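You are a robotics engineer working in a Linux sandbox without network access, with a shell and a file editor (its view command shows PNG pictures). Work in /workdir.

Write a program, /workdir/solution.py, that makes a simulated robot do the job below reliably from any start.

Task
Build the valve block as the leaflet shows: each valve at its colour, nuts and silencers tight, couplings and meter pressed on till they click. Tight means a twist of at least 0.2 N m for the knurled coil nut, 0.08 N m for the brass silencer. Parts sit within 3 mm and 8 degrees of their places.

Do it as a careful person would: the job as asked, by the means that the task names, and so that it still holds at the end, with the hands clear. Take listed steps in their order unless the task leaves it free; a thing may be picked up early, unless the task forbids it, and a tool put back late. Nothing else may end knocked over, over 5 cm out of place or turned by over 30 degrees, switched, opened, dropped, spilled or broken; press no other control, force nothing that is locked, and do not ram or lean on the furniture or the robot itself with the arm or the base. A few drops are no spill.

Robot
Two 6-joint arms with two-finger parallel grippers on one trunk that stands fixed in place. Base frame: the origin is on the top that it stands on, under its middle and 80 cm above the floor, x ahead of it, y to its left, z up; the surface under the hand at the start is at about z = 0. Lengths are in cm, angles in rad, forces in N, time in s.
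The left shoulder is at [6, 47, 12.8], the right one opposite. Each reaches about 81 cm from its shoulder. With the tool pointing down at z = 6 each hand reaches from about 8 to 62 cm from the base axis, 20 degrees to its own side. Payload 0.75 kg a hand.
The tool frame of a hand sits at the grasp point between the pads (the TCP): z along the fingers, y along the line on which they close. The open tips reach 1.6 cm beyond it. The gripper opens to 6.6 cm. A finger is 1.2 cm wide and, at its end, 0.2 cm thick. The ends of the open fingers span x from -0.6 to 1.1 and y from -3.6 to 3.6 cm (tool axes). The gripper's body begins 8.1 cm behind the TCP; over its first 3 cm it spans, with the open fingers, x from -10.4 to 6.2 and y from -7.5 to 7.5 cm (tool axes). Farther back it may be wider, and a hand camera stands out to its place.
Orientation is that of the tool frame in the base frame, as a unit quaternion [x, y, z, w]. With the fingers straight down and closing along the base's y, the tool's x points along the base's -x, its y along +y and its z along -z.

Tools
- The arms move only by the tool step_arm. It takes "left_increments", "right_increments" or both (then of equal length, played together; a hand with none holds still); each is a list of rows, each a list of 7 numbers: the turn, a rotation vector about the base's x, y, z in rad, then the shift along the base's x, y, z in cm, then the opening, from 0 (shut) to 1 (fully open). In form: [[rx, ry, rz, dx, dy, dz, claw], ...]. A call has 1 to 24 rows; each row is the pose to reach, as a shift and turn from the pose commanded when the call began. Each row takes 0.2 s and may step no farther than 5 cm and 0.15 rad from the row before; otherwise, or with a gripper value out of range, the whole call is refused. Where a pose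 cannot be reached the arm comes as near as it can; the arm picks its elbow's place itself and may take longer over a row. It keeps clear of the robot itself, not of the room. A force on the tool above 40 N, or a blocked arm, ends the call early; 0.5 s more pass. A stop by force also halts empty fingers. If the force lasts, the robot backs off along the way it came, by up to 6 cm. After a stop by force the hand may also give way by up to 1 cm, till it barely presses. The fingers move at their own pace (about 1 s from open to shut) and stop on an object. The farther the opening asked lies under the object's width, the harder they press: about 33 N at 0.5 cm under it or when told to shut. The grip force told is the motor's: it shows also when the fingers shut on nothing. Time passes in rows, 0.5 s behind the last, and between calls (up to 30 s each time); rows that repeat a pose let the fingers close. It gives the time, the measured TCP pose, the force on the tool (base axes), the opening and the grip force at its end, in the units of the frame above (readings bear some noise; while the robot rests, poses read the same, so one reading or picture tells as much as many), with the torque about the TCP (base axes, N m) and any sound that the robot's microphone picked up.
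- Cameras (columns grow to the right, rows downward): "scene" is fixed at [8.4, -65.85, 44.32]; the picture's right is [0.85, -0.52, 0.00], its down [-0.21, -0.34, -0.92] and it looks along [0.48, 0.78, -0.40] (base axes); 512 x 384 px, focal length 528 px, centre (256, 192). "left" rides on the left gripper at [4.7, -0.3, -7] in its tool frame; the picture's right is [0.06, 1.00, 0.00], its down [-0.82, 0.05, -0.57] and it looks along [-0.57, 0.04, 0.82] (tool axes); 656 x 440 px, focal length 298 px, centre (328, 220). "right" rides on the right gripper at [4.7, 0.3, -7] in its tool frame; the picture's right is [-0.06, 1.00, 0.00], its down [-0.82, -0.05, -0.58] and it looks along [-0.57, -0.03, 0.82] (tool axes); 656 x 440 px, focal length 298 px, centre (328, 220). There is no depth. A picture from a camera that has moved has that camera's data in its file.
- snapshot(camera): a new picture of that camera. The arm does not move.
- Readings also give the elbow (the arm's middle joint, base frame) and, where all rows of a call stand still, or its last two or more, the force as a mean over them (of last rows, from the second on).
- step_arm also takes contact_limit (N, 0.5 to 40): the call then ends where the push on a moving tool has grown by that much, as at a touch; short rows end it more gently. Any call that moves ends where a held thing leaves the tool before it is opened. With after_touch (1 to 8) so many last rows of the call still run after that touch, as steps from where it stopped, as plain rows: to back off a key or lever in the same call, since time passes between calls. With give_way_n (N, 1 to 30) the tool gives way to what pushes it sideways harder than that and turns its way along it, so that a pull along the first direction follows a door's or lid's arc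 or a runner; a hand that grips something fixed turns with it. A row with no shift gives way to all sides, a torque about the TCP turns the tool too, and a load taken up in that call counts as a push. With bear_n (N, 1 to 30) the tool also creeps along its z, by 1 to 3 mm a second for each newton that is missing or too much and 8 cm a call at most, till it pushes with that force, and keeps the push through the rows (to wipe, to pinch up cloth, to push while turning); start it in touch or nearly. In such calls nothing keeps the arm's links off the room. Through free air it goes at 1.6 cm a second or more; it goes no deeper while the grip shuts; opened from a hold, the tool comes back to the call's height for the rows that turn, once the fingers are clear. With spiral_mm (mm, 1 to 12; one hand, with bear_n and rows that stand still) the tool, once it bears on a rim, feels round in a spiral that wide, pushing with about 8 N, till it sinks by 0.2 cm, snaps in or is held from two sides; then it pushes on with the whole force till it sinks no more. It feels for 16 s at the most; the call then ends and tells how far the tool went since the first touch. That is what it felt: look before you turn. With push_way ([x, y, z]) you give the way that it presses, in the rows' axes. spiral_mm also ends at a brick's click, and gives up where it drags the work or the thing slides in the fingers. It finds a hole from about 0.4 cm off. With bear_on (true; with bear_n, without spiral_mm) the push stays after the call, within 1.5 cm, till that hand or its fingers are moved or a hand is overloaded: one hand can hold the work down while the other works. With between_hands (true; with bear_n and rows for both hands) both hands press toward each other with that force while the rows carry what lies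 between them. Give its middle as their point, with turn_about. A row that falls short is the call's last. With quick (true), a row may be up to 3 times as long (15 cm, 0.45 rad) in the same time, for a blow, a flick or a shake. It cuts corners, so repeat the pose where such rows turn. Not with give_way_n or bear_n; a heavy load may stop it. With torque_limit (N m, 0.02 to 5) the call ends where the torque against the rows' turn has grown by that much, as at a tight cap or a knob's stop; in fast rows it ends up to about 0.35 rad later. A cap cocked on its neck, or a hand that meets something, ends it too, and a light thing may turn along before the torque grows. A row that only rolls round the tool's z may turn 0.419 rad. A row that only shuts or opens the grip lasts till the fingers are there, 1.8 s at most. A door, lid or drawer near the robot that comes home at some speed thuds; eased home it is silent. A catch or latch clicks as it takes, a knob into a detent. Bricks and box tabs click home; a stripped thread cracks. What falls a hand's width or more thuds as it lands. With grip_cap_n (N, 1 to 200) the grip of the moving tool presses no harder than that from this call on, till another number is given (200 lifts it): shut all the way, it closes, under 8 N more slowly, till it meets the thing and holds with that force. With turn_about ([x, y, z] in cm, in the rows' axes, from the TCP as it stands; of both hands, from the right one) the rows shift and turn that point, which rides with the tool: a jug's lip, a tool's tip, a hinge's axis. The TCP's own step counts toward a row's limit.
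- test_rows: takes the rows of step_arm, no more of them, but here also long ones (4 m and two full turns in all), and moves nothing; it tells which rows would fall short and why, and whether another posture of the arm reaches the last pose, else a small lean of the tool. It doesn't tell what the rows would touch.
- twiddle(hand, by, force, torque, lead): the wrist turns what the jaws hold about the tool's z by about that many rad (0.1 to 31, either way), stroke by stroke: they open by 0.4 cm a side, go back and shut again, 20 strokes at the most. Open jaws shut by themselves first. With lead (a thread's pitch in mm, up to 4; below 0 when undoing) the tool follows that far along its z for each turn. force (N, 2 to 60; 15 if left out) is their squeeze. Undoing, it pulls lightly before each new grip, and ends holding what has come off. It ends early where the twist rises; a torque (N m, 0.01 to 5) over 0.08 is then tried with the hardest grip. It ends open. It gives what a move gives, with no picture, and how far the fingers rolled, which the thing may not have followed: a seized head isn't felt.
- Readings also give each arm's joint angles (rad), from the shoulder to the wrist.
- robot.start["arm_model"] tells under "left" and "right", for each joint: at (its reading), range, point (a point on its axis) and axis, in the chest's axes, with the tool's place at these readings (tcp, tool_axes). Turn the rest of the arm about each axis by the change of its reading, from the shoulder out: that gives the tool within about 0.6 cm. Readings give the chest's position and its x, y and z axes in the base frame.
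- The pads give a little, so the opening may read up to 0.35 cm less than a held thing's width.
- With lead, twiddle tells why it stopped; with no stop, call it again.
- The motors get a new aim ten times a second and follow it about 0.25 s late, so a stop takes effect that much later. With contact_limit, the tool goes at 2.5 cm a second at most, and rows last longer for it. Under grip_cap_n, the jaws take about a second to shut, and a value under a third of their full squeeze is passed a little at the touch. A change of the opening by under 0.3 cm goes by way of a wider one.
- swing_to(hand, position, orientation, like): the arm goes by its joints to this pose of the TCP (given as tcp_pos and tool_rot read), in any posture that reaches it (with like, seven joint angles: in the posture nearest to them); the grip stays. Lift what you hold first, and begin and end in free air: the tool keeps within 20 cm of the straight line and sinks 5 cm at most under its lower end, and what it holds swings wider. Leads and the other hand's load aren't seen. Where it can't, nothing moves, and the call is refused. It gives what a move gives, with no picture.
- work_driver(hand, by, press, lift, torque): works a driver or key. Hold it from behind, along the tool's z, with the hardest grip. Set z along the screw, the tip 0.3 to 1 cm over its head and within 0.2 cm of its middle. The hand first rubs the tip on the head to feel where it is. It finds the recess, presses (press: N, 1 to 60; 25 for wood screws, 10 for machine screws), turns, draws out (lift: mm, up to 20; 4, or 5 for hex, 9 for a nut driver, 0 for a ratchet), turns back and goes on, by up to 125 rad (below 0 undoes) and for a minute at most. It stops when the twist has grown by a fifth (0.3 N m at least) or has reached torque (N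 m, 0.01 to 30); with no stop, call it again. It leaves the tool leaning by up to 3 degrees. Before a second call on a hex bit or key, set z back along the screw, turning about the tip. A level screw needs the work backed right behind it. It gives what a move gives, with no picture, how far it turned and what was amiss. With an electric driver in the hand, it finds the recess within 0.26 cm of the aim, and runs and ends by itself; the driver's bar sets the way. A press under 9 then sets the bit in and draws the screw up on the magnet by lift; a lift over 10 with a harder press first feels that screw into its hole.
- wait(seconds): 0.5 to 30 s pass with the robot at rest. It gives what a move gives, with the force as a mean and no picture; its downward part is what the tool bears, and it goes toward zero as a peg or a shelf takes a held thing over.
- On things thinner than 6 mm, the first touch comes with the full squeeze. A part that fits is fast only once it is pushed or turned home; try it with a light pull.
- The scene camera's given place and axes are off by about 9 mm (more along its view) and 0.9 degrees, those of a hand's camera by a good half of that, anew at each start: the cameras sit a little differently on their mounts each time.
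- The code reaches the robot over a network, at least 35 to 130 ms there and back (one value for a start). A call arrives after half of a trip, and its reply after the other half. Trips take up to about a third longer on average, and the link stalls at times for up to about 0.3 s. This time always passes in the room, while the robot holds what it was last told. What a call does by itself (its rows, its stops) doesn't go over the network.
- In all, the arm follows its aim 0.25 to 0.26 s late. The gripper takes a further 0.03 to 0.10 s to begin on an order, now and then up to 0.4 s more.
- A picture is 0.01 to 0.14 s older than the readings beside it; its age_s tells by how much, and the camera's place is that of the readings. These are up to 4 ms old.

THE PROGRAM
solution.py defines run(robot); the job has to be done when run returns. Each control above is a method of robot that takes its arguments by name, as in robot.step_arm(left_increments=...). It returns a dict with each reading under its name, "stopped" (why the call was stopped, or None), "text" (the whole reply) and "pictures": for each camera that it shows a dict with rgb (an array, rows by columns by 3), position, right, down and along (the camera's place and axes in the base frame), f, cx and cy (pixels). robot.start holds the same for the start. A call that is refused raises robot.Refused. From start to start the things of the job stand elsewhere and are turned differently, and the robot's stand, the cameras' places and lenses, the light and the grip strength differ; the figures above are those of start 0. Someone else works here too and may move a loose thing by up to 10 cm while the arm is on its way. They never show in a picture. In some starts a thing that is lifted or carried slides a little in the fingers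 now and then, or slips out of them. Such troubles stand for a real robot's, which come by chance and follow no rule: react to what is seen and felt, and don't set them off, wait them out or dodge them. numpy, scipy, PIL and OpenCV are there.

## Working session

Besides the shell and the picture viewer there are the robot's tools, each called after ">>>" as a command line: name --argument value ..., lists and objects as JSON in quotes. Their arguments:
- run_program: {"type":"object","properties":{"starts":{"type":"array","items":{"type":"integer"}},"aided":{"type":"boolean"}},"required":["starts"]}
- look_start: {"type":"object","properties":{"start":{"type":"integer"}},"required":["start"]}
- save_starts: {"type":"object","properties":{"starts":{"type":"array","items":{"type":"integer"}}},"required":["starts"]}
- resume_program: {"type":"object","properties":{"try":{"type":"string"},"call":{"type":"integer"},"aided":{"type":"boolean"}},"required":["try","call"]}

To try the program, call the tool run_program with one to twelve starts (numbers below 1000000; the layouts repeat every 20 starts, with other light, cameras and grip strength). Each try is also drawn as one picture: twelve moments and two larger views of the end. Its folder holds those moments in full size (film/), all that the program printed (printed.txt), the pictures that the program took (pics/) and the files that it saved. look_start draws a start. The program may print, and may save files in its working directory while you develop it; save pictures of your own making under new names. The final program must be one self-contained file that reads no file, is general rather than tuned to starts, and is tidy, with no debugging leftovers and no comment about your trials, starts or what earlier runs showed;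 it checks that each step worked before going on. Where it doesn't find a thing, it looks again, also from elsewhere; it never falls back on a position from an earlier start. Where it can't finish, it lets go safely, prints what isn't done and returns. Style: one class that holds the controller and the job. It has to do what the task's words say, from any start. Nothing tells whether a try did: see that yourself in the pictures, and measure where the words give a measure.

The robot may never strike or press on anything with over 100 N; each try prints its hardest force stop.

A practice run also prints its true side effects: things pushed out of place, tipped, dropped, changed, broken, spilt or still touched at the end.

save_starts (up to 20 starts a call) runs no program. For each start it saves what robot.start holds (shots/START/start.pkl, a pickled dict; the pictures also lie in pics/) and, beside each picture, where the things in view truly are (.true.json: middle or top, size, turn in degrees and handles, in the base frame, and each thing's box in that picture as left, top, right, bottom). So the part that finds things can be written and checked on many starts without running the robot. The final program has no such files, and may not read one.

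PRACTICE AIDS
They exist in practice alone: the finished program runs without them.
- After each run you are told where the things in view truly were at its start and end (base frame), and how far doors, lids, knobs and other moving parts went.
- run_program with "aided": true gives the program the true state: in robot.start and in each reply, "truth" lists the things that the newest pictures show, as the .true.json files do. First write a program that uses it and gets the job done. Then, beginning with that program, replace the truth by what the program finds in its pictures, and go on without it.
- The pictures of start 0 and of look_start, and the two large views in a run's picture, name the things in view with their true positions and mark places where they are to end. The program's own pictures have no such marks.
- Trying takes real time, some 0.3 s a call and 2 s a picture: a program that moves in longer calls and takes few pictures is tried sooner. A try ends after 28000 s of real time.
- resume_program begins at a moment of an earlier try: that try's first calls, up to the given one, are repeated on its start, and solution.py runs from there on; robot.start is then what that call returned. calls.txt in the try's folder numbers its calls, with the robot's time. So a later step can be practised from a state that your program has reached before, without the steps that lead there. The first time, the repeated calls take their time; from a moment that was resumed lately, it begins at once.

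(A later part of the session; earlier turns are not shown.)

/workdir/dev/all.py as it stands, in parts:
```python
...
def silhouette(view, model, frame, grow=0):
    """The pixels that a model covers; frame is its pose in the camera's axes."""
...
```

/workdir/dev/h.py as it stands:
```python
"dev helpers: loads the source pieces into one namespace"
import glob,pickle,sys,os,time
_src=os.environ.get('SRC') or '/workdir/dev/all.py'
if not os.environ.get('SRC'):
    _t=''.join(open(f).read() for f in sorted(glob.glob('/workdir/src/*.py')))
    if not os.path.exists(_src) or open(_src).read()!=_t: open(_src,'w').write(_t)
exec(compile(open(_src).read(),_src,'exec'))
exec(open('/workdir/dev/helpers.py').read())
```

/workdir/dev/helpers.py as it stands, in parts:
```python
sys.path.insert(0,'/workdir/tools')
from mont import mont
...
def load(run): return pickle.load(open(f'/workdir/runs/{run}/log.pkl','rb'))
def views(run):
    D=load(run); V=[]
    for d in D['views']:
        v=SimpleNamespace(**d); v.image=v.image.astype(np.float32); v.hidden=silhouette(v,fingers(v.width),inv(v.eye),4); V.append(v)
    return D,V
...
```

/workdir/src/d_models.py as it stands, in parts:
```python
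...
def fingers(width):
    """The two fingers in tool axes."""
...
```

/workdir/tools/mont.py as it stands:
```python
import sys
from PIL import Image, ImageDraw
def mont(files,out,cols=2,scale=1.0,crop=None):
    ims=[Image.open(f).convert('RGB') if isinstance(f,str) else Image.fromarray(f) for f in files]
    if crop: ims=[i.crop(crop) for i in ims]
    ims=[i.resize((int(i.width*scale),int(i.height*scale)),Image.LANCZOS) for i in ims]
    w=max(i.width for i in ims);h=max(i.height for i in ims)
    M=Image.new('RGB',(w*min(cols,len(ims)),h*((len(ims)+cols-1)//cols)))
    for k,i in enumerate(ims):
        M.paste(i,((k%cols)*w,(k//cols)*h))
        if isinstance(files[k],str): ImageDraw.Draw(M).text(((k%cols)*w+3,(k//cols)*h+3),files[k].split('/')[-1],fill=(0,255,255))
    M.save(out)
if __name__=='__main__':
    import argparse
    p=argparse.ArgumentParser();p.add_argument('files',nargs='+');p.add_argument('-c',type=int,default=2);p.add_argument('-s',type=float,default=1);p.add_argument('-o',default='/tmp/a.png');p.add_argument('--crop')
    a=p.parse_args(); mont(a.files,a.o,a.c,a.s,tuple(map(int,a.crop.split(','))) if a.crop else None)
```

```bash
cd /workdir/runs; for d in 015_* 007_* 014* 013* 012*; do echo $d $(stat -c %y $d/solution.py | cut -c12-19) $(stat -c %y $d/log.pkl 2>/dev/null | cut -c12-19) $(stat -c %y $d/film | cut -c12-19) $(tail -1 $d/calls.txt); done; cat > /workdir/tools/pv.py <<'E'
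"pv.py run calls cols scale [crop]: montage of a try's pictures"
import sys,glob; sys.path.insert(0,'/workdir/tools')
from mont import mont
import cv2,numpy as np
from PIL import Image
idx=eval(sys.argv[2]); cols=int(sys.argv[3]); sc=float(sys.argv[4])
crop=tuple(map(int,sys.argv[5].split(','))) if len(sys.argv)>5 else None
ims=[]
for i in idx:
    f=glob.glob(f'/workdir/runs/{sys.argv[1]}/pics/{i:03d}_*.png')
    if not f: continue
    im=(255*(np.array(Image.open(f[0]).convert('RGB'))/255.)**.75).astype(np.uint8)
    if crop: im=im[crop[1]:crop[3],crop[0]:crop[2]].copy()
    im=cv2.resize(im,None,fx=sc,fy=sc,interpolation=cv2.INTER_CUBIC if sc>1 else cv2.INTER_AREA)
    cv2.putText(im,f"{i}",(3,14),0,0.5,(0,255,255),1); ims.append(im)
mont(ims,'/tmp/a.png',cols)
E
cd /workdir; python tools/pv.py 016_start0 "[396,398,414,420,434,441,443,450]" 4 1.3 200,120,460,400
```

```text
015_start122 11:58:53 12:02:14 12:02:30 78 104.5 s step_arm
015_start123 11:59:35 12:02:29 12:02:43 74 96.7 s step_arm
015_start124 12:00:12 12:02:57 12:03:10 71 89.6 s step_arm
015_start126 12:00:18 12:03:24 12:03:36 78 107.2 s step_arm
015_start128 11:59:41 12:02:56 12:03:10 78 104.4 s step_arm
015_start130 11:59:33 12:02:42 12:02:57 80 104.5 s step_arm
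015_start131 11:59:36 12:02:30 12:02:47 73 92.9 s step_arm
015_start132 12:00:14 12:03:12 12:03:24 75 97.8 s step_arm
015_start133 12:00:14 12:03:17 12:03:30 80 103.2 s step_arm
015_start135 11:58:53 12:02:19 12:02:35 79 111.1 s step_arm
015_start136 11:58:54 12:01:48 12:02:03 68 90.7 s step_arm
015_start139 11:58:53 12:02:04 12:02:20 73 100.2 s step_arm
007_start100 08:10:23 08:11:56 08:12:04 60 70.6 s step_arm
007_start101 08:10:25 08:11:59 08:12:09 60 70.7 s step_arm
007_start102 08:10:05 08:11:37 08:11:47 60 66.6 s step_arm
007_start103 08:10:24 08:11:54 08:12:02 60 68.6 s step_arm
007_start104 08:10:45 08:12:12 08:12:21 60 67.3 s step_arm
007_start105 08:10:47 08:12:16 08:12:24 60 67.4 s step_arm
007_start106 08:10:04 08:11:35 08:11:44 60 66.3 s step_arm
007_start107 08:10:48 08:12:16 08:12:24 60 66.9 s step_arm
007_start108 08:10:04 08:11:40 08:11:49 60 67.6 s step_arm
007_start109 08:10:05 08:11:41 08:11:50 60 67.6 s step_arm
007_start110 08:10:25 08:11:58 08:12:06 60 68.5 s step_arm
007_start111 08:10:48 08:12:19 08:12:27 60 69.2 s step_arm
014_start29 11:35:32 11:52:18 11:52:41 256 341.0 s snapshot
013_start29 10:19:54 10:36:39 10:37:07 240 307.2 s snapshot
012_start29 09:49:41 10:00:06 10:00:38 162 214.0 s snapshot
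012_start9 09:49:42 10:01:15 10:01:37 167 229.5 s snapshot
```

View /tmp/a.png

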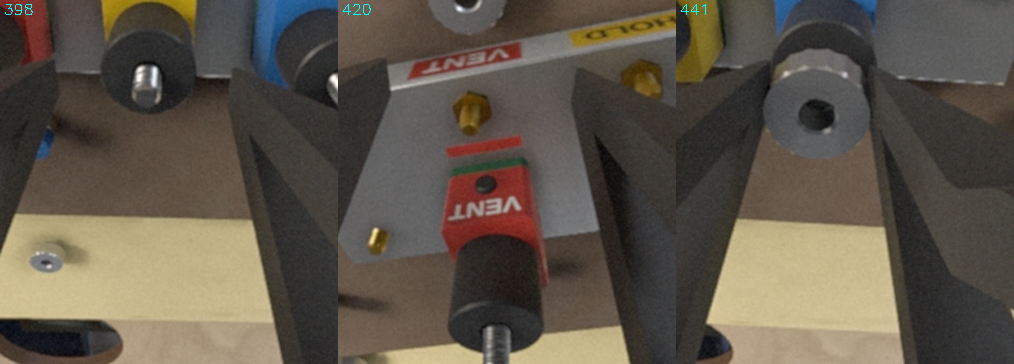

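```bash
cd /workdir/runs/016_start0; ls pics/*.png | sed 's/pics\///' | sort -n | awk '{printf "%s ",$0}' | cut -c1-900; echo; grep snapshot calls.txt | awk '{printf "%s ",$1}' | cut -c1-300; echo; grep -c snapshot calls.txt; ls pics/*.png | wc -l; ls pics/*.png | sed 's/pics\///' | sort -n | tail -3;  grep snapshot calls.txt | tail -3
```

```text
000_left.png 000_right.png 000_scene.png 003_left.png 006_left.png 008_left.png 010_left.png 013_left.png 015_left.png 019_right.png 021_right.png 023_right.png 026_right.png 028_right.png 030_right.png 033_right.png 035_right.png 038_right.png 040_right.png 043_right.png 047_left.png 049_left.png 051_left.png 054_left.png 056_left.png 059_left.png 062_left.png 067_left.png 074_left.png 077_left.png 079_left.png 082_left.png 084_left.png 087_left.png 090_left.png 093_left.png 101_left.png 106_left.png 117_right.png 122_right.png 127_right.png 133_right.png 138_right.png 142_right.png 145_right.png 148_right.png 152_left.png 158_left.png 163_left.png 168_left.png 171_left.png 173_left.png 175_left.png 177_left.png 180_left.png 183_left.png 185_left.png 192_left.png 196_left.png 201_left.png 204_left.png 207_left.png 209_left.png 212_left.png 217_left.png 226_right.png 233_right.png 237_ri

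3 5 7 9 11 13 16 18 20 22 24 26 28 30 32 34 36 39 41 43 45 47 49 52 56 62 64 66 68 70 72 75 77 84 88 97 102 106 112 116 120 122 125 128 134 138 143 145 147 149 151 153 156 158 164 168 173 175 178 180 183 187 196 202 206 210 212 214 217 220 227 231 237 239 242 244 251 255 259 261 264 266 273 277 286 

363
366
1109_left.png
1111_left.png
1113_left.png
1049 1660.1 s snapshot
1051 1661.8 s snapshot
1053 1663.6 s snapshot
```

```bash
cd /workdir; cat >> dev/helpers.py <<'E'
def run_views(run):
    "the views of a dev try, by call number"
    from PIL import Image
    d=f'/workdir/runs/{run}'; L=pickle.load(open(d+'/views.pkl','rb'))['views']
    calls=[int(l.split()[0]) for l in open(d+'/calls.txt') if 'snapshot' in l]
    files=sorted((f for f in glob.glob(d+'/pics/*.png') if int(f.split('/')[-1].split('_')[0])>0),key=lambda f:int(f.split('/')[-1].split('_')[0]))
    F=dict(zip(calls[::-1],files[::-1])); M={m['n']:m for m in L}
    def get(n):
        v=SimpleNamespace(**M[n]); v.rgb=np.array(Image.open(F[n]).convert('RGB')); v.image=cv2.GaussianBlur(v.rgb.astype(np.float32),(0,0),.7)
        v.hand=SimpleNamespace(name=v.hand,white=v.white,camera=v.eye); v.hidden=silhouette(v,fingers(v.width),inv(v.eye),4); return v
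    get.meta=M; return get
E
cat > tools/pv.py <<'E'
"pv.py run calls cols scale [crop]: montage of a try's pictures"
import sys; sys.path.insert(0,'/workdir/dev')
from h import *
G=run_views(sys.argv[1]); idx=eval(sys.argv[2]); cols=int(sys.argv[3]); sc=float(sys.argv[4])
crop=tuple(map(int,sys.argv[5].split(','))) if len(sys.argv)>5 else None
ims=[]
for i in idx:
    if i not in G.meta: continue
    im=(255*(G(i).rgb/255.)**.75).astype(np.uint8)
    if crop: im=im[crop[1]:crop[3],crop[0]:crop[2]].copy()
    im=cv2.resize(im,None,fx=sc,fy=sc,interpolation=cv2.INTER_CUBIC if sc>1 else cv2.INTER_AREA)
    cv2.putText(im,f"{i} {G.meta[i]['tag'].split('/')[-1]}",(3,14),0,0.45,(0,255,255),1); ims.append(im)
mont(ims,'/tmp/a.png',cols)
E
python tools/pv.py 016_start0 "[396,398,414,420,434,441,443,450]" 4 1.2 200,120,460,400; python - <<'E'
import pickle,numpy as np
L=pickle.load(open('/workdir/runs/016_start0/views.pkl','rb'))['views']
for v in L:
    if 'regrip' in v['tag'] or 'start_on_peg' in v['tag'] and v['left']==9:
        T=[t for t in v['truth'] if 'nut' in t['name'] and t['centre'][2]>4.6]
        print(v['n'],v['tag'][:10],[(t['centre'],t['yaw'],t['tilt'],t['foot_top_z']) for t in T if t['centre'][2]>6])
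E
```

```text
331 regrip/clo []
388 start_on_p [([35.3, 10.8, 14.4], 39.0, 0, [13.6, 15.1])]
398 start_on_p [([34.9, 10.9, 11.8], 43.0, 0, [11.0, 12.5])]
414 regrip/clo [([34.9, 11.0, 11.8], 81.0, 0, [11.0, 12.5])]
420 regrip/clo [([34.9, 11.0, 11.8], 49.0, 0, [11.0, 12.5])]
434 regrip/clo [([34.8, 11.0, 11.8], 84.0, 0, [11.0, 12.5])]
441 regrip/clo [([34.9, 11.0, 11.8], 51.0, 0, [11.0, 12.5])]
443 regrip/clo [([34.9, 11.0, 11.8], 51.0, 0, [11.0, 12.5])]
450 regrip/clo []
591 start_on_p [([35.4, 10.8, 14.3], 28.0, 1, [13.5, 15.1])]
598 start_on_p [([34.8, 11.0, 11.8], 28.0, 0, [11.0, 12.5])]
614 regrip/clo [([34.8, 11.1, 11.8], 66.0, 0, [11.0, 12.5])]
620 regrip/clo [([34.8, 11.1, 11.8], 37.0, 0, [11.0, 12.5])]
625 regrip/clo [([34.8, 11.1, 11.8], 37.0, 0, [11.0, 12.5])]
632 regrip/clo []
773 start_on_p [([35.1, 10.6, 14.5], -105.0, 0, [13.7, 15.3])]
785 start_on_p [([34.7, 11.2, 11.8], -104.0, 0, [11.0, 12.5])]
802 regrip/clo [([34.7, 11.3, 11.8], -64.0, 0, [11.0, 12.5])]
811 regrip/clo [([34.6, 11.5, 11.9], -97.0, 21, [10.5, 13.2])]
813 regrip/clo [([34.6, 11.5, 11.9], -97.0, 21, [10.5, 13.2])]
820 regrip/clo []
```

View /tmp/a.png

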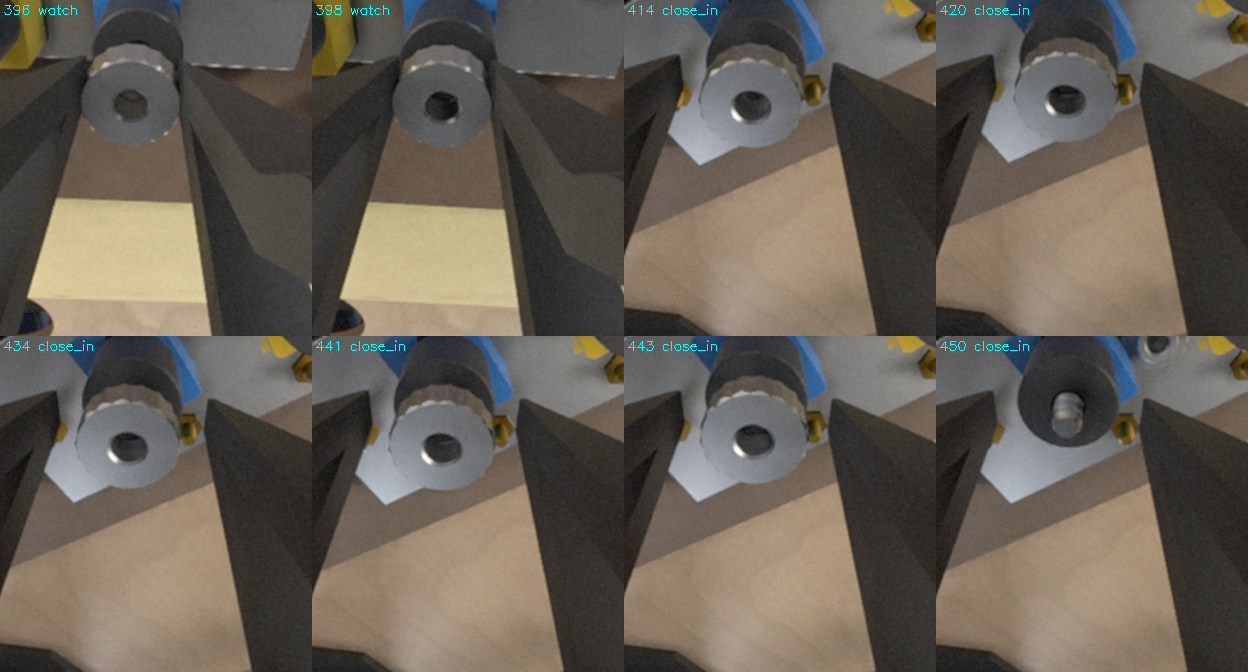

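```bash
cd /workdir/runs/016_start0; cat > /workdir/tr.sh <<'E'
#!/bin/bash
# tr.sh run from to [pattern to drop]
awk -v a=$2 -v b=$3 '$1>=a && $1<=b' /workdir/runs/$1/trace.txt | grep -v -E "> sight_part|> choose|> plan_grip|> watch|= watch|> plan_rest|> bring|= bring|> pick|= choose|> look_again|> close_in|> align|> release${4:+|$4}" | sed -E 's/ +/ /g; s/; the commanded.*//; s/stopped in row/row/; s/\((left|right) hand\)//' | cut -c1-190
E
chmod +x /workdir/tr.sh; /workdir/tr.sh 016_start0 76 156
```

```text
 76 114.2 step l 9 <12.43 13.03 5.75 y1 t0.2> F [0.6, -0.6, 2.5] Mz 0.03 w 5.22 q6 0.60/0.58 
 77 114.2 = sight_part {pose=<12.07 12.97 -1.37 y-0 t1.1> score=0.90 count=132.00 level=-1.50 merit=0.90} 
 77 114.2 = plan_grip {cost=3.17 hand=left grip=<0.30 0.00 1.40 y0 t0.0> direct=False width=3.20 opening=5.20} 
 78 115.7 step l 3 <12.29 12.92 2.38 y-0 t0.5> F [1.2, -0.5, 4.0] Mz 0.03 w 5.22 q6 0.58/0.57 
 79 117.2 step l 4 <12.46 12.87 -0.48 y-0 t0.2> F [1.6, -1.0, 4.7] Mz 0.0 w 5.22 q6 0.58/0.57 
 80 118.0 step l 1 <12.38 12.96 -0.52 y0 t0.1> F [12.0, -7.6, 1.6] Mz 0.05 w 5.22 q6 0.59/0.57 
 81 118.8 step l 1 <12.30 13.00 -0.52 y0 t0.4> F [3.4, -1.4, -3.2] Mz 0.06 w 5.22 q6 0.59/0.57 
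 82 119.6 step l 1 <12.25 13.04 -0.50 y-0 t0.6> F [2.7, -2.6, -3.3] Mz 0.04 w 5.22 q6 0.58/0.57 
 83 120.5 step l 1 <12.35 13.03 -0.24 y-0 t0.1> F [11.6, -7.9, -1.9] Mz 0.05 w 5.22 q6 0.58/0.57 
 85 121.8 step l 1 <12.35 13.04 -0.20 y-0 t0.2> F [7.4, -5.0, -0.1] Mz 0.05 w 3.07 q6 0.59/0.57 
 85 121.8 = close_in {kind=gasket pose=<0.27 0.00 1.26 y0 t0.0> width=3.07} 
 86 123.7 step l 6 <12.37 13.02 4.17 y-0 t0.3> F [2.3, -1.0, -4.7] Mz 0.02 w 3.07 q6 0.58/0.57 
 86 123.7 = pick (left, False) 
 86 123.7 > put_down left gasket@(0, -6.0, 0)
 86 123.7 = plan_rest <-17.92 -5.53 -4.50 y0 t0.0> 
 87 127.9 step l 16 <-15.79 -5.83 4.14 y0 t0.6> F [0.1, -0.5, 2.8] Mz -0.01 w 3.07 q6 1.27/1.26 
 88 127.9 held <0.27 -0.00 1.27 y-0 t0.0> part at <-16.21 -5.88 3.02 y0 t0.7> drift [-0.15 -0.03 0.15] TRUE [18.9, -0.9, 7.8] y-90.0 t1 foot 3.00
 89 130.0 step l 6 <-17.69 -5.64 -1.89 y-0 t0.2> F [0.4, -0.1, 2.9] Mz 0.03 w 3.07 q6 1.31/1.29 
 90 131.4 step l 4 <-17.71 -5.44 -2.86 y0 t0.1> F [-0.2, -0.9, 13.8] Mz -0.03 w 3.07 q6 1.30/1.29 
 91 132.2 step l 1 <-17.70 -5.44 -2.86 y-0 t0.0> F [-2.2, 8.2, 14.0] Mz 0.05 w 3.07 q6 1.30/1.28 
 92 133.1 step l 1 <-17.69 -5.44 -2.86 y-0 t0.0> F [-3.6, 18.5, 17.1] Mz 0.02 w 3.07 q6 1.30/1.28 
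 93 134.5 step l 3 <-17.67 -5.31 -2.84 y-0 t0.3> F [-4.6, 17.0, 17.6] Mz -0.03 w 4.35 q6 1.30/1.28 
 94 136.7 step l 8 <-17.70 -5.49 1.37 y-0 t0.8> F [0.6, -1.4, -5.8] Mz 0.0 w 4.58 q6 1.29/1.28 
 94 136.7 = plan_grip {cost=0.84 hand=right grip=<0.30 0.00 1.74 y0 t0.0> direct=True width=3.20 opening=5.20} 
 94 136.7 > park left
 95 140.8 step l 17 <-13.59 32.85 20.75 y-1 t1.4> F [3.0, -3.8, 2.7] Mz -0.03 w 4.58 q6 0.49/0.47 
 96 144.7 step r 16 <-18.03 -6.22 1.96 y1 t1.2> F [1.0, 1.2, 3.2] Mz -0.01 w 5.2 q6 1.36/1.35 
 97 144.7 = sight_part {pose=<-18.19 -5.41 -4.45 y-1 t1.5> score=0.75 count=127.00 level=-4.50 merit=0.75} 
 97 144.7 = plan_grip {cost=0.70 hand=right grip=<0.30 0.00 1.58 y0 t0.0> direct=True width=3.20 opening=5.20} 
 98 146.3 step r 3 <-18.02 -5.68 -0.58 y-1 t0.7> F [-2.7, -10.2, 0.9] Mz 0.06 w 5.2 q6 1.38/1.37 
 99 147.1 step r 1 <-18.01 -5.48 -0.53 y-1 t0.3> F [-2.3, -9.8, 0.4] Mz 0.04 w 5.2 q6 1.38/1.36 
 100 148.5 step r 4 <-17.83 -5.25 -2.70 y-1 t0.3> F [0.2, 0.6, 3.0] Mz -0.07 w 5.2 q6 1.37/1.36 
 101 149.4 step r 1 <-17.86 -5.37 -2.96 y-1 t0.2> F [0.8, 3.1, 1.7] Mz -0.03 w 5.2 q6 1.37/1.36 
 103 150.7 step r 1 <-17.80 -5.47 -3.05 y-1 t0.1> F [0.4, -0.5, 6.8] Mz -0.01 w 3.07 q6 1.37/1.36 
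 103 150.7 = close_in {kind=gasket pose=<0.25 0.00 1.54 y0 t0.0> width=3.07} 
 104 152.6 step r 6 <-17.88 -5.52 1.19 y-0 t0.1> F [0.3, 1.0, -5.4] Mz -0.03 w 3.07 q6 1.36/1.36 
 104 152.6 = pick (right, True) 
 104 152.6 > start_on_peg right gasket@(0, -6.0, 0)
 105 155.2 step r 10 <0.11 -7.19 10.12 y0 t0.3> F [-10.3, -14.3, -4.7] Mz -0.03 w 3.07 q6 1.02/1.02 
 106 155.2 held <0.27 0.00 1.54 y-0 t0.0> part at <0.13 -7.12 8.59 y0 t0.5> drift [0.3 0.07 0.01] TRUE [35.1, -2.1, 13.4] y-90.0 t0 foot 8.60
 107 156.5 step r 2 <-0.33 -6.28 10.47 y0 t0.2> F [-10.2, -15.8, -5.6] Mz 0.0 w 3.07 q6 1.04/1.04 
 108 157.9 step r 3 <0.27 -5.67 9.42 y0 t0.5> F [-2.1, -3.1, 1.6] Mz 0.02 w 3.07 q6 1.04/1.05 
 109 158.7 step r 1 <0.33 -5.79 8.84 y-0 t0.2> F [9.5, 13.3, 3.3] Mz 0.03 w 3.07 q6 1.04/1.05 
 110 159.5 step r 1 <0.41 -5.90 8.69 y-0 t0.2> F [8.5, 12.4, 2.0] Mz -0.07 w 3.07 q6 1.04/1.04 
 111 160.3 step r 1 <0.42 -6.07 8.65 y-0 t0.4> F [11.1, 16.4, 2.1] Mz -0.02 w 3.07 q6 1.04/1.04 
 112 160.3 held <0.27 -0.00 1.54 y0 t0.0> part at <0.12 -6.07 7.16 y-0 t0.4> drift [-0.03 0. 0.05] TRUE [35.1, -1.1, 12.0] y-90.0 t0 foot 7.10
 113 161.4 step r 1 <0.20 -6.12 8.70 y0 t0.4> F [12.5, 19.7, 2.8] Mz -0.01 w 3.07 q6 1.04/1.03 
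 114 162.2 step r 1 <0.13 -6.10 8.70 y0 t0.5> F [3.1, 5.3, 1.3] Mz -0.04 w 3.07 q6 1.03/1.03 
 115 163.0 step r 1 <0.11 -6.03 9.33 y0 t0.2> F [-9.2, -14.4, -4.2] Mz -0.06 w 3.07 q6 1.03/1.03 
 116 163.0 held <0.27 -0.00 1.54 y0 t0.0> part at <-0.19 -6.06 7.80 y0 t0.1> drift [-0.04 -0.03 0.01] TRUE [34.7, -1.1, 12.6] y-90.0 t0 foot 7.80
 117 164.1 step r 1 <0.08 -5.78 9.28 y0 t0.6> F [-7.2, -11.5, -1.8] Mz -0.02 w 3.07 q6 1.04/1.03 
 118 165.0 step r 1 <0.32 -5.87 9.20 y0 t0.6> F [4.1, 5.3, 4.3] Mz 0.03 w 3.07 q6 1.03/1.03 
 119 165.8 step r 1 <0.28 -5.98 9.03 y0 t0.3> F [-7.1, -9.3, -2.2] Mz -0.01 w 3.07 q6 1.03/1.03 
 120 165.8 held <0.26 -0.00 1.54 y0 t0.0> part at <0.01 -5.98 7.45 y0 t0.3> drift [-0.01 -0. -0.03] TRUE [34.9, -1.0, 12.2] y-90.0 t0 foot 7.40
 121 188.4 step r 2 {'bear_n': 6, 'spiral_mm': 4} <0.27 -6.10 1.59 y0 t1.1> F [-4.0, -6.4, 3.0] Mz 0.04 w 3.07 q6 1.03/1.03 ['the right tool went since the first touch: [-0.05, -0.04, 0.01]'
 122 188.4 held <0.26 -0.01 1.54 y0 t0.0> part at <0.03 -6.04 0.08 y-0 t1.1> drift [-0. 0.05 0.03] TRUE [34.9, -1.1, 4.8] y-90.0 t1 foot 0.00
 122 188.4 = start_on_peg True 
 122 188.4 > slide_home right gasket@(0, -6.0, 0)
 122 188.4 = slide_home True 
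 123 190.1 step r 3 <0.07 -5.87 1.63 y0 t1.0> F [-5.9, -7.9, 3.3] Mz 0.05 w 4.56 q6 1.03/1.03 
 124 192.4 step r 8 <-0.18 -5.99 5.57 y0 t1.0> F [-0.6, -0.4, -5.2] Mz 0.01 w 4.58 q6 1.04/1.03 
 124 192.4 > inspect right gasket@(0, -6.0, 0)
 125 192.4 = inspect <0.00 -6.00 0.05 y2 t0.0> 
 125 192.4 = fill True [2.5s]
 125 192.4 > fill gasket@(0, 0.0, 0)
 125 192.4 CHECKPOINT c2 125
 125 192.4 = plan_grip {cost=0.71 hand=left grip=<0.30 0.00 1.40 y0 t0.0> direct=True width=3.20 opening=5.20} 
 125 192.4 > park right
 126 196.3 step r 15 <-13.91 -42.87 21.36 y-1 t2.0> F [3.5, 3.0, 4.5] Mz 0.0 w 4.58 q6 0.58/0.55 
 127 199.4 step l 12 <12.67 20.02 5.92 y-0 t0.5> F [1.4, -0.5, 3.2] Mz -0.01 w 5.17 q6 0.46/0.45 
 128 199.4 = sight_part {pose=<12.19 19.60 -1.41 y0 t1.5> score=0.88 count=133.00 level=-1.50 merit=0.88} 
 128 199.4 = plan_grip {cost=0.73 hand=left grip=<0.30 0.00 1.40 y0 t0.0> direct=True width=3.20 opening=5.20} 
 129 201.2 step l 4 <12.44 19.82 2.00 y0 t0.2> F [0.4, -0.7, 2.8] Mz 0.03 w 5.17 q6 0.47/0.46 
 130 202.0 step l 1 <12.30 19.85 2.06 y0 t0.6> F [-2.5, 1.5, -3.7] Mz -0.03 w 5.17 q6 0.47/0.46 
 131 202.8 step l 1 <12.33 19.62 2.21 y0 t0.5> F [-0.1, 0.3, -4.7] Mz -0.04 w 5.17 q6 0.48/0.46 
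 132 204.3 step l 4 <12.51 19.56 0.14 y0 t0.3> F [1.1, -0.5, 3.0] Mz 0.03 w 5.17 q6 0.47/0.46 
 133 205.1 step l 1 <12.56 19.63 -0.17 y0 t0.3> F [2.6, 0.3, 3.0] Mz 0.05 w 5.17 q6 0.47/0.46 
 135 206.5 step l 1 <12.55 19.63 -0.20 y0 t0.3> F [-3.2, 1.7, 3.6] Mz -0.02 w 3.07 q6 0.47/0.46 
 135 206.5 = close_in {kind=gasket pose=<0.38 0.00 1.34 y0 t0.0> width=3.07} 
 136 208.3 step l 6 <12.66 19.56 3.85 y-0 t0.3> F [1.5, -0.9, -5.2] Mz -0.01 w 3.07 q6 0.47/0.46 
 136 208.3 = pick (left, True) 
 136 208.3 > start_on_peg left gasket@(0, 0.0, 0)
 137 211.2 step l 11 <0.27 -0.22 10.84 y0 t0.2> F [-7.4, 9.3, -2.5] Mz 0.0 w 3.07 q6 0.94/0.93 
 138 211.2 held <0.38 0.00 1.30 y-0 t0.0> part at <-0.19 -0.28 9.52 y0 t0.3> drift [-0.08 -0.06 -0.01] TRUE [34.7, 4.6, 14.4] y-90.0 t0 foot 9.60
 139 212.2 step l 1 <0.46 -0.17 10.42 y-0 t0.3> F [8.5, -13.0, 2.7] Mz 0.06 w 3.07 q6 0.93/0.91 
 140 213.4 step l 3 <0.21 0.18 8.70 y-0 t0.2> F [-1.9, 1.9, -4.3] Mz 0.02 w 3.07 q6 0.93/0.92 
 141 214.3 step l 1 <0.26 0.16 8.75 y-0 t0.1> F [-4.9, 8.7, -1.4] Mz -0.02 w 3.07 q6 0.93/0.91 
 142 215.1 step l 1 <0.39 -0.06 8.88 y-0 t0.4> F [-7.5, 10.4, -3.0] Mz 0.01 w 3.07 q6 0.93/0.91 
 143 215.1 held <0.38 -0.00 1.30 y-0 t0.0> part at <0.03 -0.08 7.56 y-0 t0.5> drift [ 0.01 -0. -0.01] TRUE [34.9, 4.9, 12.5] y-90.0 t0 foot 7.60
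 144 229.3 step l 2 {'bear_n': 6, 'spiral_mm': 4} <0.38 0.12 4.46 y-0 t1.4> F [1.7, -3.9, 5.6] Mz 0.01 w 3.07 q6 0.93/0.91 ['the left tool went since the first touch: [-0.1, 0.29, -3.85]']
 145 229.3 held <0.38 0.01 1.30 y-0 t0.0> part at <0.08 0.04 3.13 y0 t1.5> drift [ 0.06 -0.06 -0.02] TRUE [34.9, 5.0, 8.0] y-90.0 t1 foot 3.20
 145 229.3 = start_on_peg True 
 145 229.3 > slide_home left gasket@(0, 0.0, 0)
 146 232.2 step l 9 <0.41 0.04 1.59 y0 t0.3> F [2.8, -1.9, 17.3] Mz -0.02 w 3.07 q6 0.93/0.93 
 147 232.2 held <0.38 0.00 1.30 y-0 t0.0> part at <0.03 0.05 0.32 y0 t0.1> drift [0.01 0.01 0.03] TRUE [34.9, 5.0, 5.2] y-90.0 t1 foot 0.30
 148 235.5 step l 12 {'bear_n': 5} <0.36 0.03 1.65 y-0 t0.3> F [-1.5, 3.0, 6.1] Mz 0.02 w 3.07 q6 0.93/0.93 
 149 235.5 held <0.38 -0.01 1.30 y-0 t0.0> part at <0.04 0.04 0.31 y0 t0.2> drift [ 0.07 0.02 -0.04] TRUE [34.9, 5.0, 5.2] y-90.0 t1 foot 0.40
 150 238.8 step l 12 {'bear_n': 5} <0.35 0.01 1.62 y-1 t0.4> F [1.6, -1.2, 5.1] Mz 0.0 w 3.07 q6 0.92/0.93 
 151 238.8 held <0.38 -0.01 1.30 y-0 t0.0> part at <0.04 0.00 0.31 y-1 t0.3> drift [ 0.07 0. -0. ] TRUE [34.8, 5.0, 5.2] y-91.0 t1 foot 0.30
 152 242.1 step l 12 {'bear_n': 5} <0.33 -0.03 1.61 y-0 t0.4> F [4.5, -4.8, 7.5] Mz -0.07 w 3.07 q6 0.92/0.92 
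 153 242.1 held <0.38 -0.01 1.30 y-0 t0.0> part at <0.01 -0.02 0.31 y-0 t0.3> drift [0.07 0.02 0.01] TRUE [34.8, 5.0, 5.2] y-90.0 t1 foot 0.30
 153 242.1 = slide_home True 
 154 243.8 step l 3 <0.37 0.38 1.67 y-0 t1.3> F [-2.7, 5.8, 6.8] Mz 0.01 w 4.54 q6 0.92/0.92 
 155 246.1 step l 8 <-0.21 0.06 5.70 y-0 t2.8> F [0.9, -1.2, -3.9] Mz -0.01 w 4.58 q6 0.93/0.92 
 155 246.1 > inspect left gasket@(0, 0.0, 0)
 156 246.1 = inspect <0.00 0.01 0.03 y-2 t0.0> 
 156 246.1 = fill True [2.3s]
 156 246.1 > fill blue valve@(0, 6.0, 0.6)
 156 246.1 CHECKPOINT c3 156
 156 246.1 = plan_grip {cost=1.20 hand=left grip=<0.30 0.00 2.45 y0 t0.0> direct=True width=3.20 opening=5.20} 
```

```bash
/workdir/tr.sh 016_start0 157 357 "step"
```

```text
 158 249.5 = sight_part {pose=<-1.40 18.96 -2.09 y-0 t1.9> score=0.91 count=140.00 level=-2.20 merit=0.91} 
 158 249.5 = plan_grip {cost=1.76 hand=left grip=<0.30 0.00 2.45 y0 t0.0> direct=True width=3.20 opening=5.20} 
 165 256.5 = close_in {kind=blue valve pose=<0.35 0.00 2.56 y0 t0.0> width=3.09} 
 166 258.4 = pick (left, True) 
 166 258.4 > start_on_peg left blue valve@(0, 6.0, 0.6)
 168 260.6 held <0.30 -0.01 2.56 y-0 t0.0> part at <0.03 5.95 8.60 y0 t0.1> drift [ 0.11 0. -0.01] TRUE [34.8, 10.9, 14.5] y-90.0 t0 foot 8.60
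 173 264.6 held <0.30 -0.01 2.56 y-0 t0.0> part at <-0.01 5.99 7.48 y-0 t0.3> drift [0.02 0. 0.02] TRUE [34.8, 11.0, 13.3] y-90.0 t0 foot 7.50
 175 286.5 held <0.30 -0.01 2.55 y-0 t0.0> part at <0.03 5.95 0.55 y2 t1.2> drift [-0.02 -0.04 0.01] TRUE [34.8, 11.0, 6.4] y-88.0 t0 foot 0.60
 175 286.5 = start_on_peg True 
 175 286.5 > slide_home left blue valve@(0, 6.0, 0.6)
 175 286.5 = slide_home True 
 177 290.4 > inspect left blue valve@(0, 6.0, 0.6)
 178 290.4 = inspect <-0.00 5.99 0.55 y2 t0.1> 
 178 290.4 = fill True [1.4s]
 178 290.4 > fill red valve@(0, -6.0, 0.6)
 178 290.4 CHECKPOINT c4 178
 178 290.4 = plan_grip {cost=3.09 hand=left grip=<0.30 0.00 2.45 y0 t0.0> direct=False width=3.20 opening=5.20} 
 180 293.9 = sight_part {pose=<-3.75 25.07 -2.15 y-28 t1.5> score=0.94 count=140.30 level=-2.20 merit=0.94} 
 180 293.9 = plan_grip {cost=3.10 hand=left grip=<0.30 0.00 2.45 y0 t0.0> direct=False width=3.20 opening=5.20} 
 184 298.4 = close_in {kind=red valve pose=<0.44 0.00 2.45 y0 t0.0> width=3.09} 
 185 300.2 = pick (left, False) 
 185 300.2 > put_down left red valve@(0, -6.0, 0.6)
 185 300.2 = plan_rest <-8.77 -4.06 -2.20 y0 t0.0> 
 187 303.9 held <0.35 -0.01 2.41 y0 t1.4> part at <-6.55 -4.37 4.84 y-1 t1.1> drift [-0.06 0. 0. ] TRUE [28.3, 0.7, 10.7] y-90.0 t1 foot 4.90
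 193 312.4 = plan_grip {cost=0.20 hand=right grip=<0.30 0.00 2.45 y0 t0.0> direct=True width=3.20 opening=5.20} 
 193 312.4 > park left
 196 319.8 = sight_part {pose=<-8.68 -4.17 -2.12 y-0 t2.9> score=0.94 count=135.00 level=-2.20 merit=0.90} 
 196 319.8 = plan_grip {cost=0.20 hand=right grip=<0.30 0.00 2.45 y0 t0.0> direct=True width=3.20 opening=5.20} 
 203 326.9 = close_in {kind=red valve pose=<0.28 0.00 2.33 y0 t0.0> width=3.09} 
 204 328.7 = pick (right, True) 
 204 328.7 > start_on_peg right red valve@(0, -6.0, 0.6)
 206 330.5 held <0.27 -0.01 2.45 y0 t1.9> part at <-0.26 -6.87 9.17 y0 t1.9> drift [0.11 0.11 0.05] TRUE [34.6, -1.8, 15.0] y-90.0 t1 foot 9.20
 210 333.9 held <0.27 -0.01 2.45 y0 t1.9> part at <0.02 -6.01 7.54 y0 t0.2> drift [ 0.06 -0.01 -0. ] TRUE [34.9, -1.0, 13.3] y-90.0 t2 foot 7.50
 212 340.7 held <0.27 -0.01 2.45 y0 t1.9> part at <-0.00 -6.06 5.80 y0 t1.4> drift [-0.05 -0.02 -0. ] TRUE [34.8, -1.0, 11.6] y-90.0 t2 foot 5.70
 212 340.7 = start_on_peg True 
 212 340.7 > slide_home right red valve@(0, -6.0, 0.6)
 214 344.1 held <0.27 -0.02 2.45 y0 t1.9> part at <-0.00 -6.03 0.75 y-0 t0.3> drift [-0.03 0.02 -0.03] TRUE [34.9, -1.0, 6.5] y-90.0 t2 foot 0.70
 214 344.1 = slide_home True 
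 216 348.0 > inspect right red valve@(0, -6.0, 0.6)
 217 348.0 = inspect <-0.00 -6.01 0.62 y0 t0.1> 
 217 348.0 = fill True [2.2s]
 217 348.0 > fill yellow valve@(0, 0.0, 0.6)
 217 348.0 CHECKPOINT c5 217
 217 348.0 = plan_grip {cost=0.95 hand=left grip=<0.30 0.00 2.45 y0 t0.0> direct=True width=3.20 opening=5.20} 
 217 348.0 > park right
 220 356.2 = sight_part {pose=<11.40 32.92 -3.08 y92 t0.8> score=0.93 count=146.00 level=-3.10 merit=0.86} 
 220 356.2 = plan_grip {cost=0.96 hand=left grip=<0.30 0.00 2.45 y0 t0.0> direct=True width=3.20 opening=5.20} 
 228 363.9 = close_in {kind=yellow valve pose=<0.26 0.00 2.51 y0 t0.0> width=3.09} 
 229 365.7 = pick (left, True) 
 229 365.7 > start_on_peg left yellow valve@(0, 0.0, 0.6)
 231 370.0 held <0.32 -0.00 2.42 y-0 t1.5> part at <-0.50 0.01 8.82 y1 t1.5> drift [-0.04 0.01 0.02] TRUE [34.3, 5.0, 14.6] y-89.0 t0 foot 8.80
 237 374.8 held <0.32 0.00 2.42 y-0 t1.5> part at <-0.02 0.10 7.10 y-0 t0.3> drift [-0.03 0.05 -0.11] TRUE [34.8, 5.1, 12.9] y-90.0 t2 foot 7.00
 239 382.7 held <0.32 -0.02 2.42 y0 t1.5> part at <0.05 -0.06 0.62 y0 t0.9> drift [ 0.02 0. -0.01] TRUE [34.9, 5.0, 6.4] y-89.0 t1 foot 0.60
 239 382.7 = start_on_peg True 
 239 382.7 > slide_home left yellow valve@(0, 0.0, 0.6)
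 239 382.7 = slide_home True 
 241 386.6 > inspect left yellow valve@(0, 0.0, 0.6)
 242 386.6 = inspect <-0.00 -0.00 0.66 y1 t0.0> 
 242 386.6 = fill True [1.5s]
 242 386.6 > fill coil@(0, 6.0, 3.2)
 242 386.6 CHECKPOINT c6 242
 242 386.6 = plan_grip {cost=0.05 hand=left grip=<0.26 -0.15 2.45 y-30 t0.0> direct=True width=3.00 opening=5.00} 
 244 390.1 = sight_part {pose=<-9.67 10.64 -2.18 y-0 t1.9> score=0.67 count=115.40 level=-2.20 merit=0.67} 
 244 390.1 = plan_grip {cost=0.15 hand=left grip=<0.29 -0.08 2.45 y-15 t0.0> direct=True width=3.00 opening=5.00} 
 252 398.5 = close_in {kind=coil pose=<0.26 0.00 2.43 y-15 t0.0> width=2.83} 
 253 400.4 = pick (left, True) 
 253 400.4 > start_on_peg left coil@(0, 6.0, 3.2)
 255 402.6 held <0.10 -0.01 2.68 y-15 t0.8> part at <0.38 5.94 8.35 y15 t1.0> drift [ 0.07 0.03 -0.04] TRUE [35.1, 10.9, 14.4] y13.0 t1 foot 8.50
 259 405.6 held <0.10 -0.01 2.68 y-15 t0.8> part at <0.01 6.06 7.38 y15 t0.2> drift [ 0.05 0. -0.02] TRUE [34.7, 11.0, 13.4] y13.0 t1 foot 7.60
 261 426.8 held <0.16 0.00 2.55 y-15 t0.3> part at <0.05 6.01 3.12 y16 t3.8> drift [-0.08 0.01 0.01] TRUE [34.9, 11.0, 9.0] y15.0 t2 foot 3.20
 261 426.8 = start_on_peg True 
 261 426.8 > slide_home left coil@(0, 6.0, 3.2)
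 261 426.8 = slide_home True 
 263 430.8 > inspect left coil@(0, 6.0, 3.2)
 264 430.8 = inspect <0.00 6.00 3.04 y-0 t0.0> 
 264 430.8 = fill True [2.0s]
 264 430.8 > fill coil@(0, -6.0, 3.2)
 264 430.8 CHECKPOINT c7 264
 264 430.8 = plan_grip {cost=4.62 hand=left grip=<-0.40 0.11 2.41 y-15 t40.0> direct=False width=3.00 opening=5.00} 
 266 434.4 = sight_part {pose=<21.63 -1.30 -3.10 y-7 t0.3> score=0.90 count=116.60 level=-3.10 merit=0.74} 
 266 434.4 = plan_grip {cost=4.69 hand=left grip=<-0.40 0.11 2.41 y-15 t40.0> direct=False width=3.00 opening=5.00} 
 274 442.4 = close_in {kind=coil pose=<1.28 0.00 2.08 y-15 t40.0> width=2.83} 
 275 444.2 = pick (left, False) 
 275 444.2 > put_down left coil@(0, -6.0, 3.2)
 275 444.2 = plan_rest <-8.34 -2.52 -2.20 y0 t0.0> 
 277 447.8 held <1.13 -0.00 1.82 y-15 t40.0> part at <-7.66 -4.45 7.03 y-0 t1.5> drift [-0.08 -0.07 0.08] TRUE [27.3, 0.6, 12.8] y180.0 t2 foot 7.00
 283 456.6 = plan_grip {cost=0.46 hand=right grip=<0.29 0.08 2.45 y15 t0.0> direct=True width=3.00 opening=5.00} 
 283 456.6 > park left
 286 464.4 = sight_part {pose=<-8.54 -2.72 -2.17 y-10 t2.3> score=0.60 count=120.30 level=-2.20 merit=0.40} 
 288 466.9 = sight_part {pose=<-8.47 -2.70 -2.18 y3 t2.0> score=0.63 count=67.40 level=-2.20 merit=0.46} 
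 288 466.9 = plan_grip {cost=0.36 hand=right grip=<0.29 0.08 2.45 y15 t0.0> direct=True width=3.00 opening=5.00} 
 290 470.0 = sight_part {pose=<-8.49 -2.72 -2.18 y0 t1.8> score=0.59 count=104.30 level=-2.20 merit=0.40} 
 292 472.5 = sight_part {pose=<-8.46 -2.75 -2.18 y1 t2.3> score=0.62 count=66.10 level=-2.20 merit=0.45} 
 292 472.5 = plan_grip {cost=0.32 hand=right grip=<0.29 0.08 2.45 y15 t0.0> direct=True width=3.00 opening=5.00} 
 294 475.3 = sight_part {pose=<-8.50 -2.73 -2.18 y-1 t1.8> score=0.57 count=105.90 level=-2.20 merit=0.39} 
 296 477.6 = sight_part {pose=<-8.45 -2.72 -2.17 y-4 t2.3> score=0.61 count=67.40 level=-2.20 merit=0.44} 
 296 477.6 = plan_grip {cost=0.36 hand=right grip=<0.29 0.08 2.45 y15 t0.0> direct=True width=3.00 opening=5.00} 
 298 480.1 = sight_part {pose=<-8.54 -2.73 -2.18 y-0 t1.7> score=0.57 count=108.20 level=-2.20 merit=0.41} 
 300 482.5 = sight_part {pose=<-8.44 -2.70 -2.18 y-1 t2.0> score=0.66 count=66.10 level=-2.20 merit=0.48} 
 300 482.5 ! pick Setback("the pictures don't agree on how it lies")
 300 482.5 ! bring Setback("the pictures don't agree on how it lies")
 300 482.5 > let_go coil@(0, -6.0, 3.2) False
 302 485.7 > return_to coil@(0, -6.0, 3.2)
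 303 488.0 > inspect right coil@(0, -6.0, 3.2)
 304 488.0 = plan_grip {cost=0.46 hand=right grip=<0.30 0.00 2.45 y0 t0.0> direct=True width=3.00 opening=5.00} 
 306 490.4 = sight_part {pose=<-8.27 -2.57 -2.18 y7 t1.6> score=0.58 count=110.50 level=-2.20 merit=0.43} 
 306 490.4 = plan_grip {cost=0.52 hand=right grip=<0.30 0.00 2.45 y0 t0.0> direct=True width=3.00 opening=5.00} 
 310 495.0 = close_in {kind=coil pose=<0.33 0.00 2.46 y0 t0.0> width=2.88} 
 311 496.9 = pick (right, True) 
 311 496.9 > start_on_peg right coil@(0, -6.0, 3.2)
 313 498.9 held <0.23 -0.01 2.46 y0 t0.0> part at <-0.04 -6.59 8.89 y-0 t0.4> drift [-0.01 -0.02 0.01] TRUE [34.7, -1.6, 14.8] y173.0 t0 foot 9.00
 317 502.3 held <0.23 -0.02 2.46 y-0 t0.0> part at <0.04 -5.95 7.25 y-0 t0.2> drift [ 0.01 -0.02 0.02] TRUE [34.8, -1.0, 13.2] y173.0 t0 foot 7.40
 319 509.6 held <0.22 -0.01 2.46 y-0 t0.0> part at <0.06 -5.93 3.09 y-0 t0.8> drift [-0.12 -0.05 0.02] TRUE [34.9, -1.0, 9.0] y173.0 t0 foot 3.20
 319 509.6 = start_on_peg True 
 319 509.6 > slide_home right coil@(0, -6.0, 3.2)
 319 509.6 = slide_home True 
 321 513.7 > inspect right coil@(0, -6.0, 3.2)
 322 513.7 > let_go coil@(0, -6.0, 3.2) True
 324 517.2 > return_to coil@(0, -6.0, 3.2)
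 325 518.4 > inspect right coil@(0, -6.0, 3.2)
 326 518.4 = inspect <0.00 -6.00 3.23 y0 t0.0> 
 327 519.9 > regrip right coil@(0, -6.0, 3.2) <0.00 -6.00 3.23 y0 t0.0> -0.00
 332 524.1 = close_in {kind=coil pose=<0.30 0.00 2.59 y-0 t0.0> width=2.86} 
 332 524.1 = return_to right 
 332 524.1 > slide_home right coil@(0, -6.0, 3.2)
 332 524.1 = slide_home True 
 334 527.8 > inspect right coil@(0, -6.0, 3.2)
 335 527.8 = inspect <0.00 -6.00 3.14 y0 t0.0> 
 335 527.8 = fill True [6.9s]
 335 527.8 > fill coil@(0, 0.0, 3.2)
 335 527.8 CHECKPOINT c8 335
 335 527.8 = plan_grip {cost=0.66 hand=left grip=<0.29 -0.08 2.45 y-15 t0.0> direct=True width=3.00 opening=5.00} 
 335 527.8 > park right
 338 535.7 = sight_part {pose=<20.83 18.62 -3.09 y0 t0.6> score=0.89 count=129.50 level=-3.10 merit=0.83} 
 338 535.7 = plan_grip {cost=0.65 hand=left grip=<0.29 -0.08 2.45 y-15 t0.0> direct=True width=3.00 opening=5.00} 
 345 542.8 = close_in {kind=coil pose=<0.41 0.00 2.47 y-15 t0.0> width=2.85} 
 346 544.6 = pick (left, True) 
 346 544.6 > start_on_peg left coil@(0, 0.0, 3.2)
 348 547.8 held <0.45 -0.00 2.36 y-15 t1.2> part at <-0.18 -1.13 9.36 y15 t1.8> drift [-0.03 -0.08 0.03] TRUE [34.6, 3.9, 15.3] y100.0 t1 foot 9.50
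 352 551.3 held <0.46 -0.01 2.36 y-15 t1.2> part at <-0.03 -0.00 7.43 y15 t0.2> drift [-0.02 -0.01 -0.02] TRUE [34.7, 5.0, 13.4] y100.0 t1 foot 7.60
 354 572.5 held <0.51 -0.01 2.27 y-15 t2.7> part at <0.03 0.01 3.09 y15 t1.4> drift [-0.09 0.11 0.04] TRUE [34.9, 4.9, 9.0] y103.0 t1 foot 3.20
 354 572.5 = start_on_peg True 
 354 572.5 > slide_home left coil@(0, 0.0, 3.2)
 354 572.5 = slide_home True 
 356 576.6 > inspect left coil@(0, 0.0, 3.2)
 357 576.6 = inspect <0.00 0.00 3.05 y-0 t0.0> 
 357 576.6 = fill True [1.9s]
 357 576.6 > fill nut@(0, 6.0, 5.8)
 357 576.6 CHECKPOINT c9 357
 357 576.6 = plan_grip {cost=4.66 hand=right grip=<-0.40 -0.23 1.89 y30 t30.0> direct=False width=2.60 opening=4.60} 
 357 576.6 > park left
```

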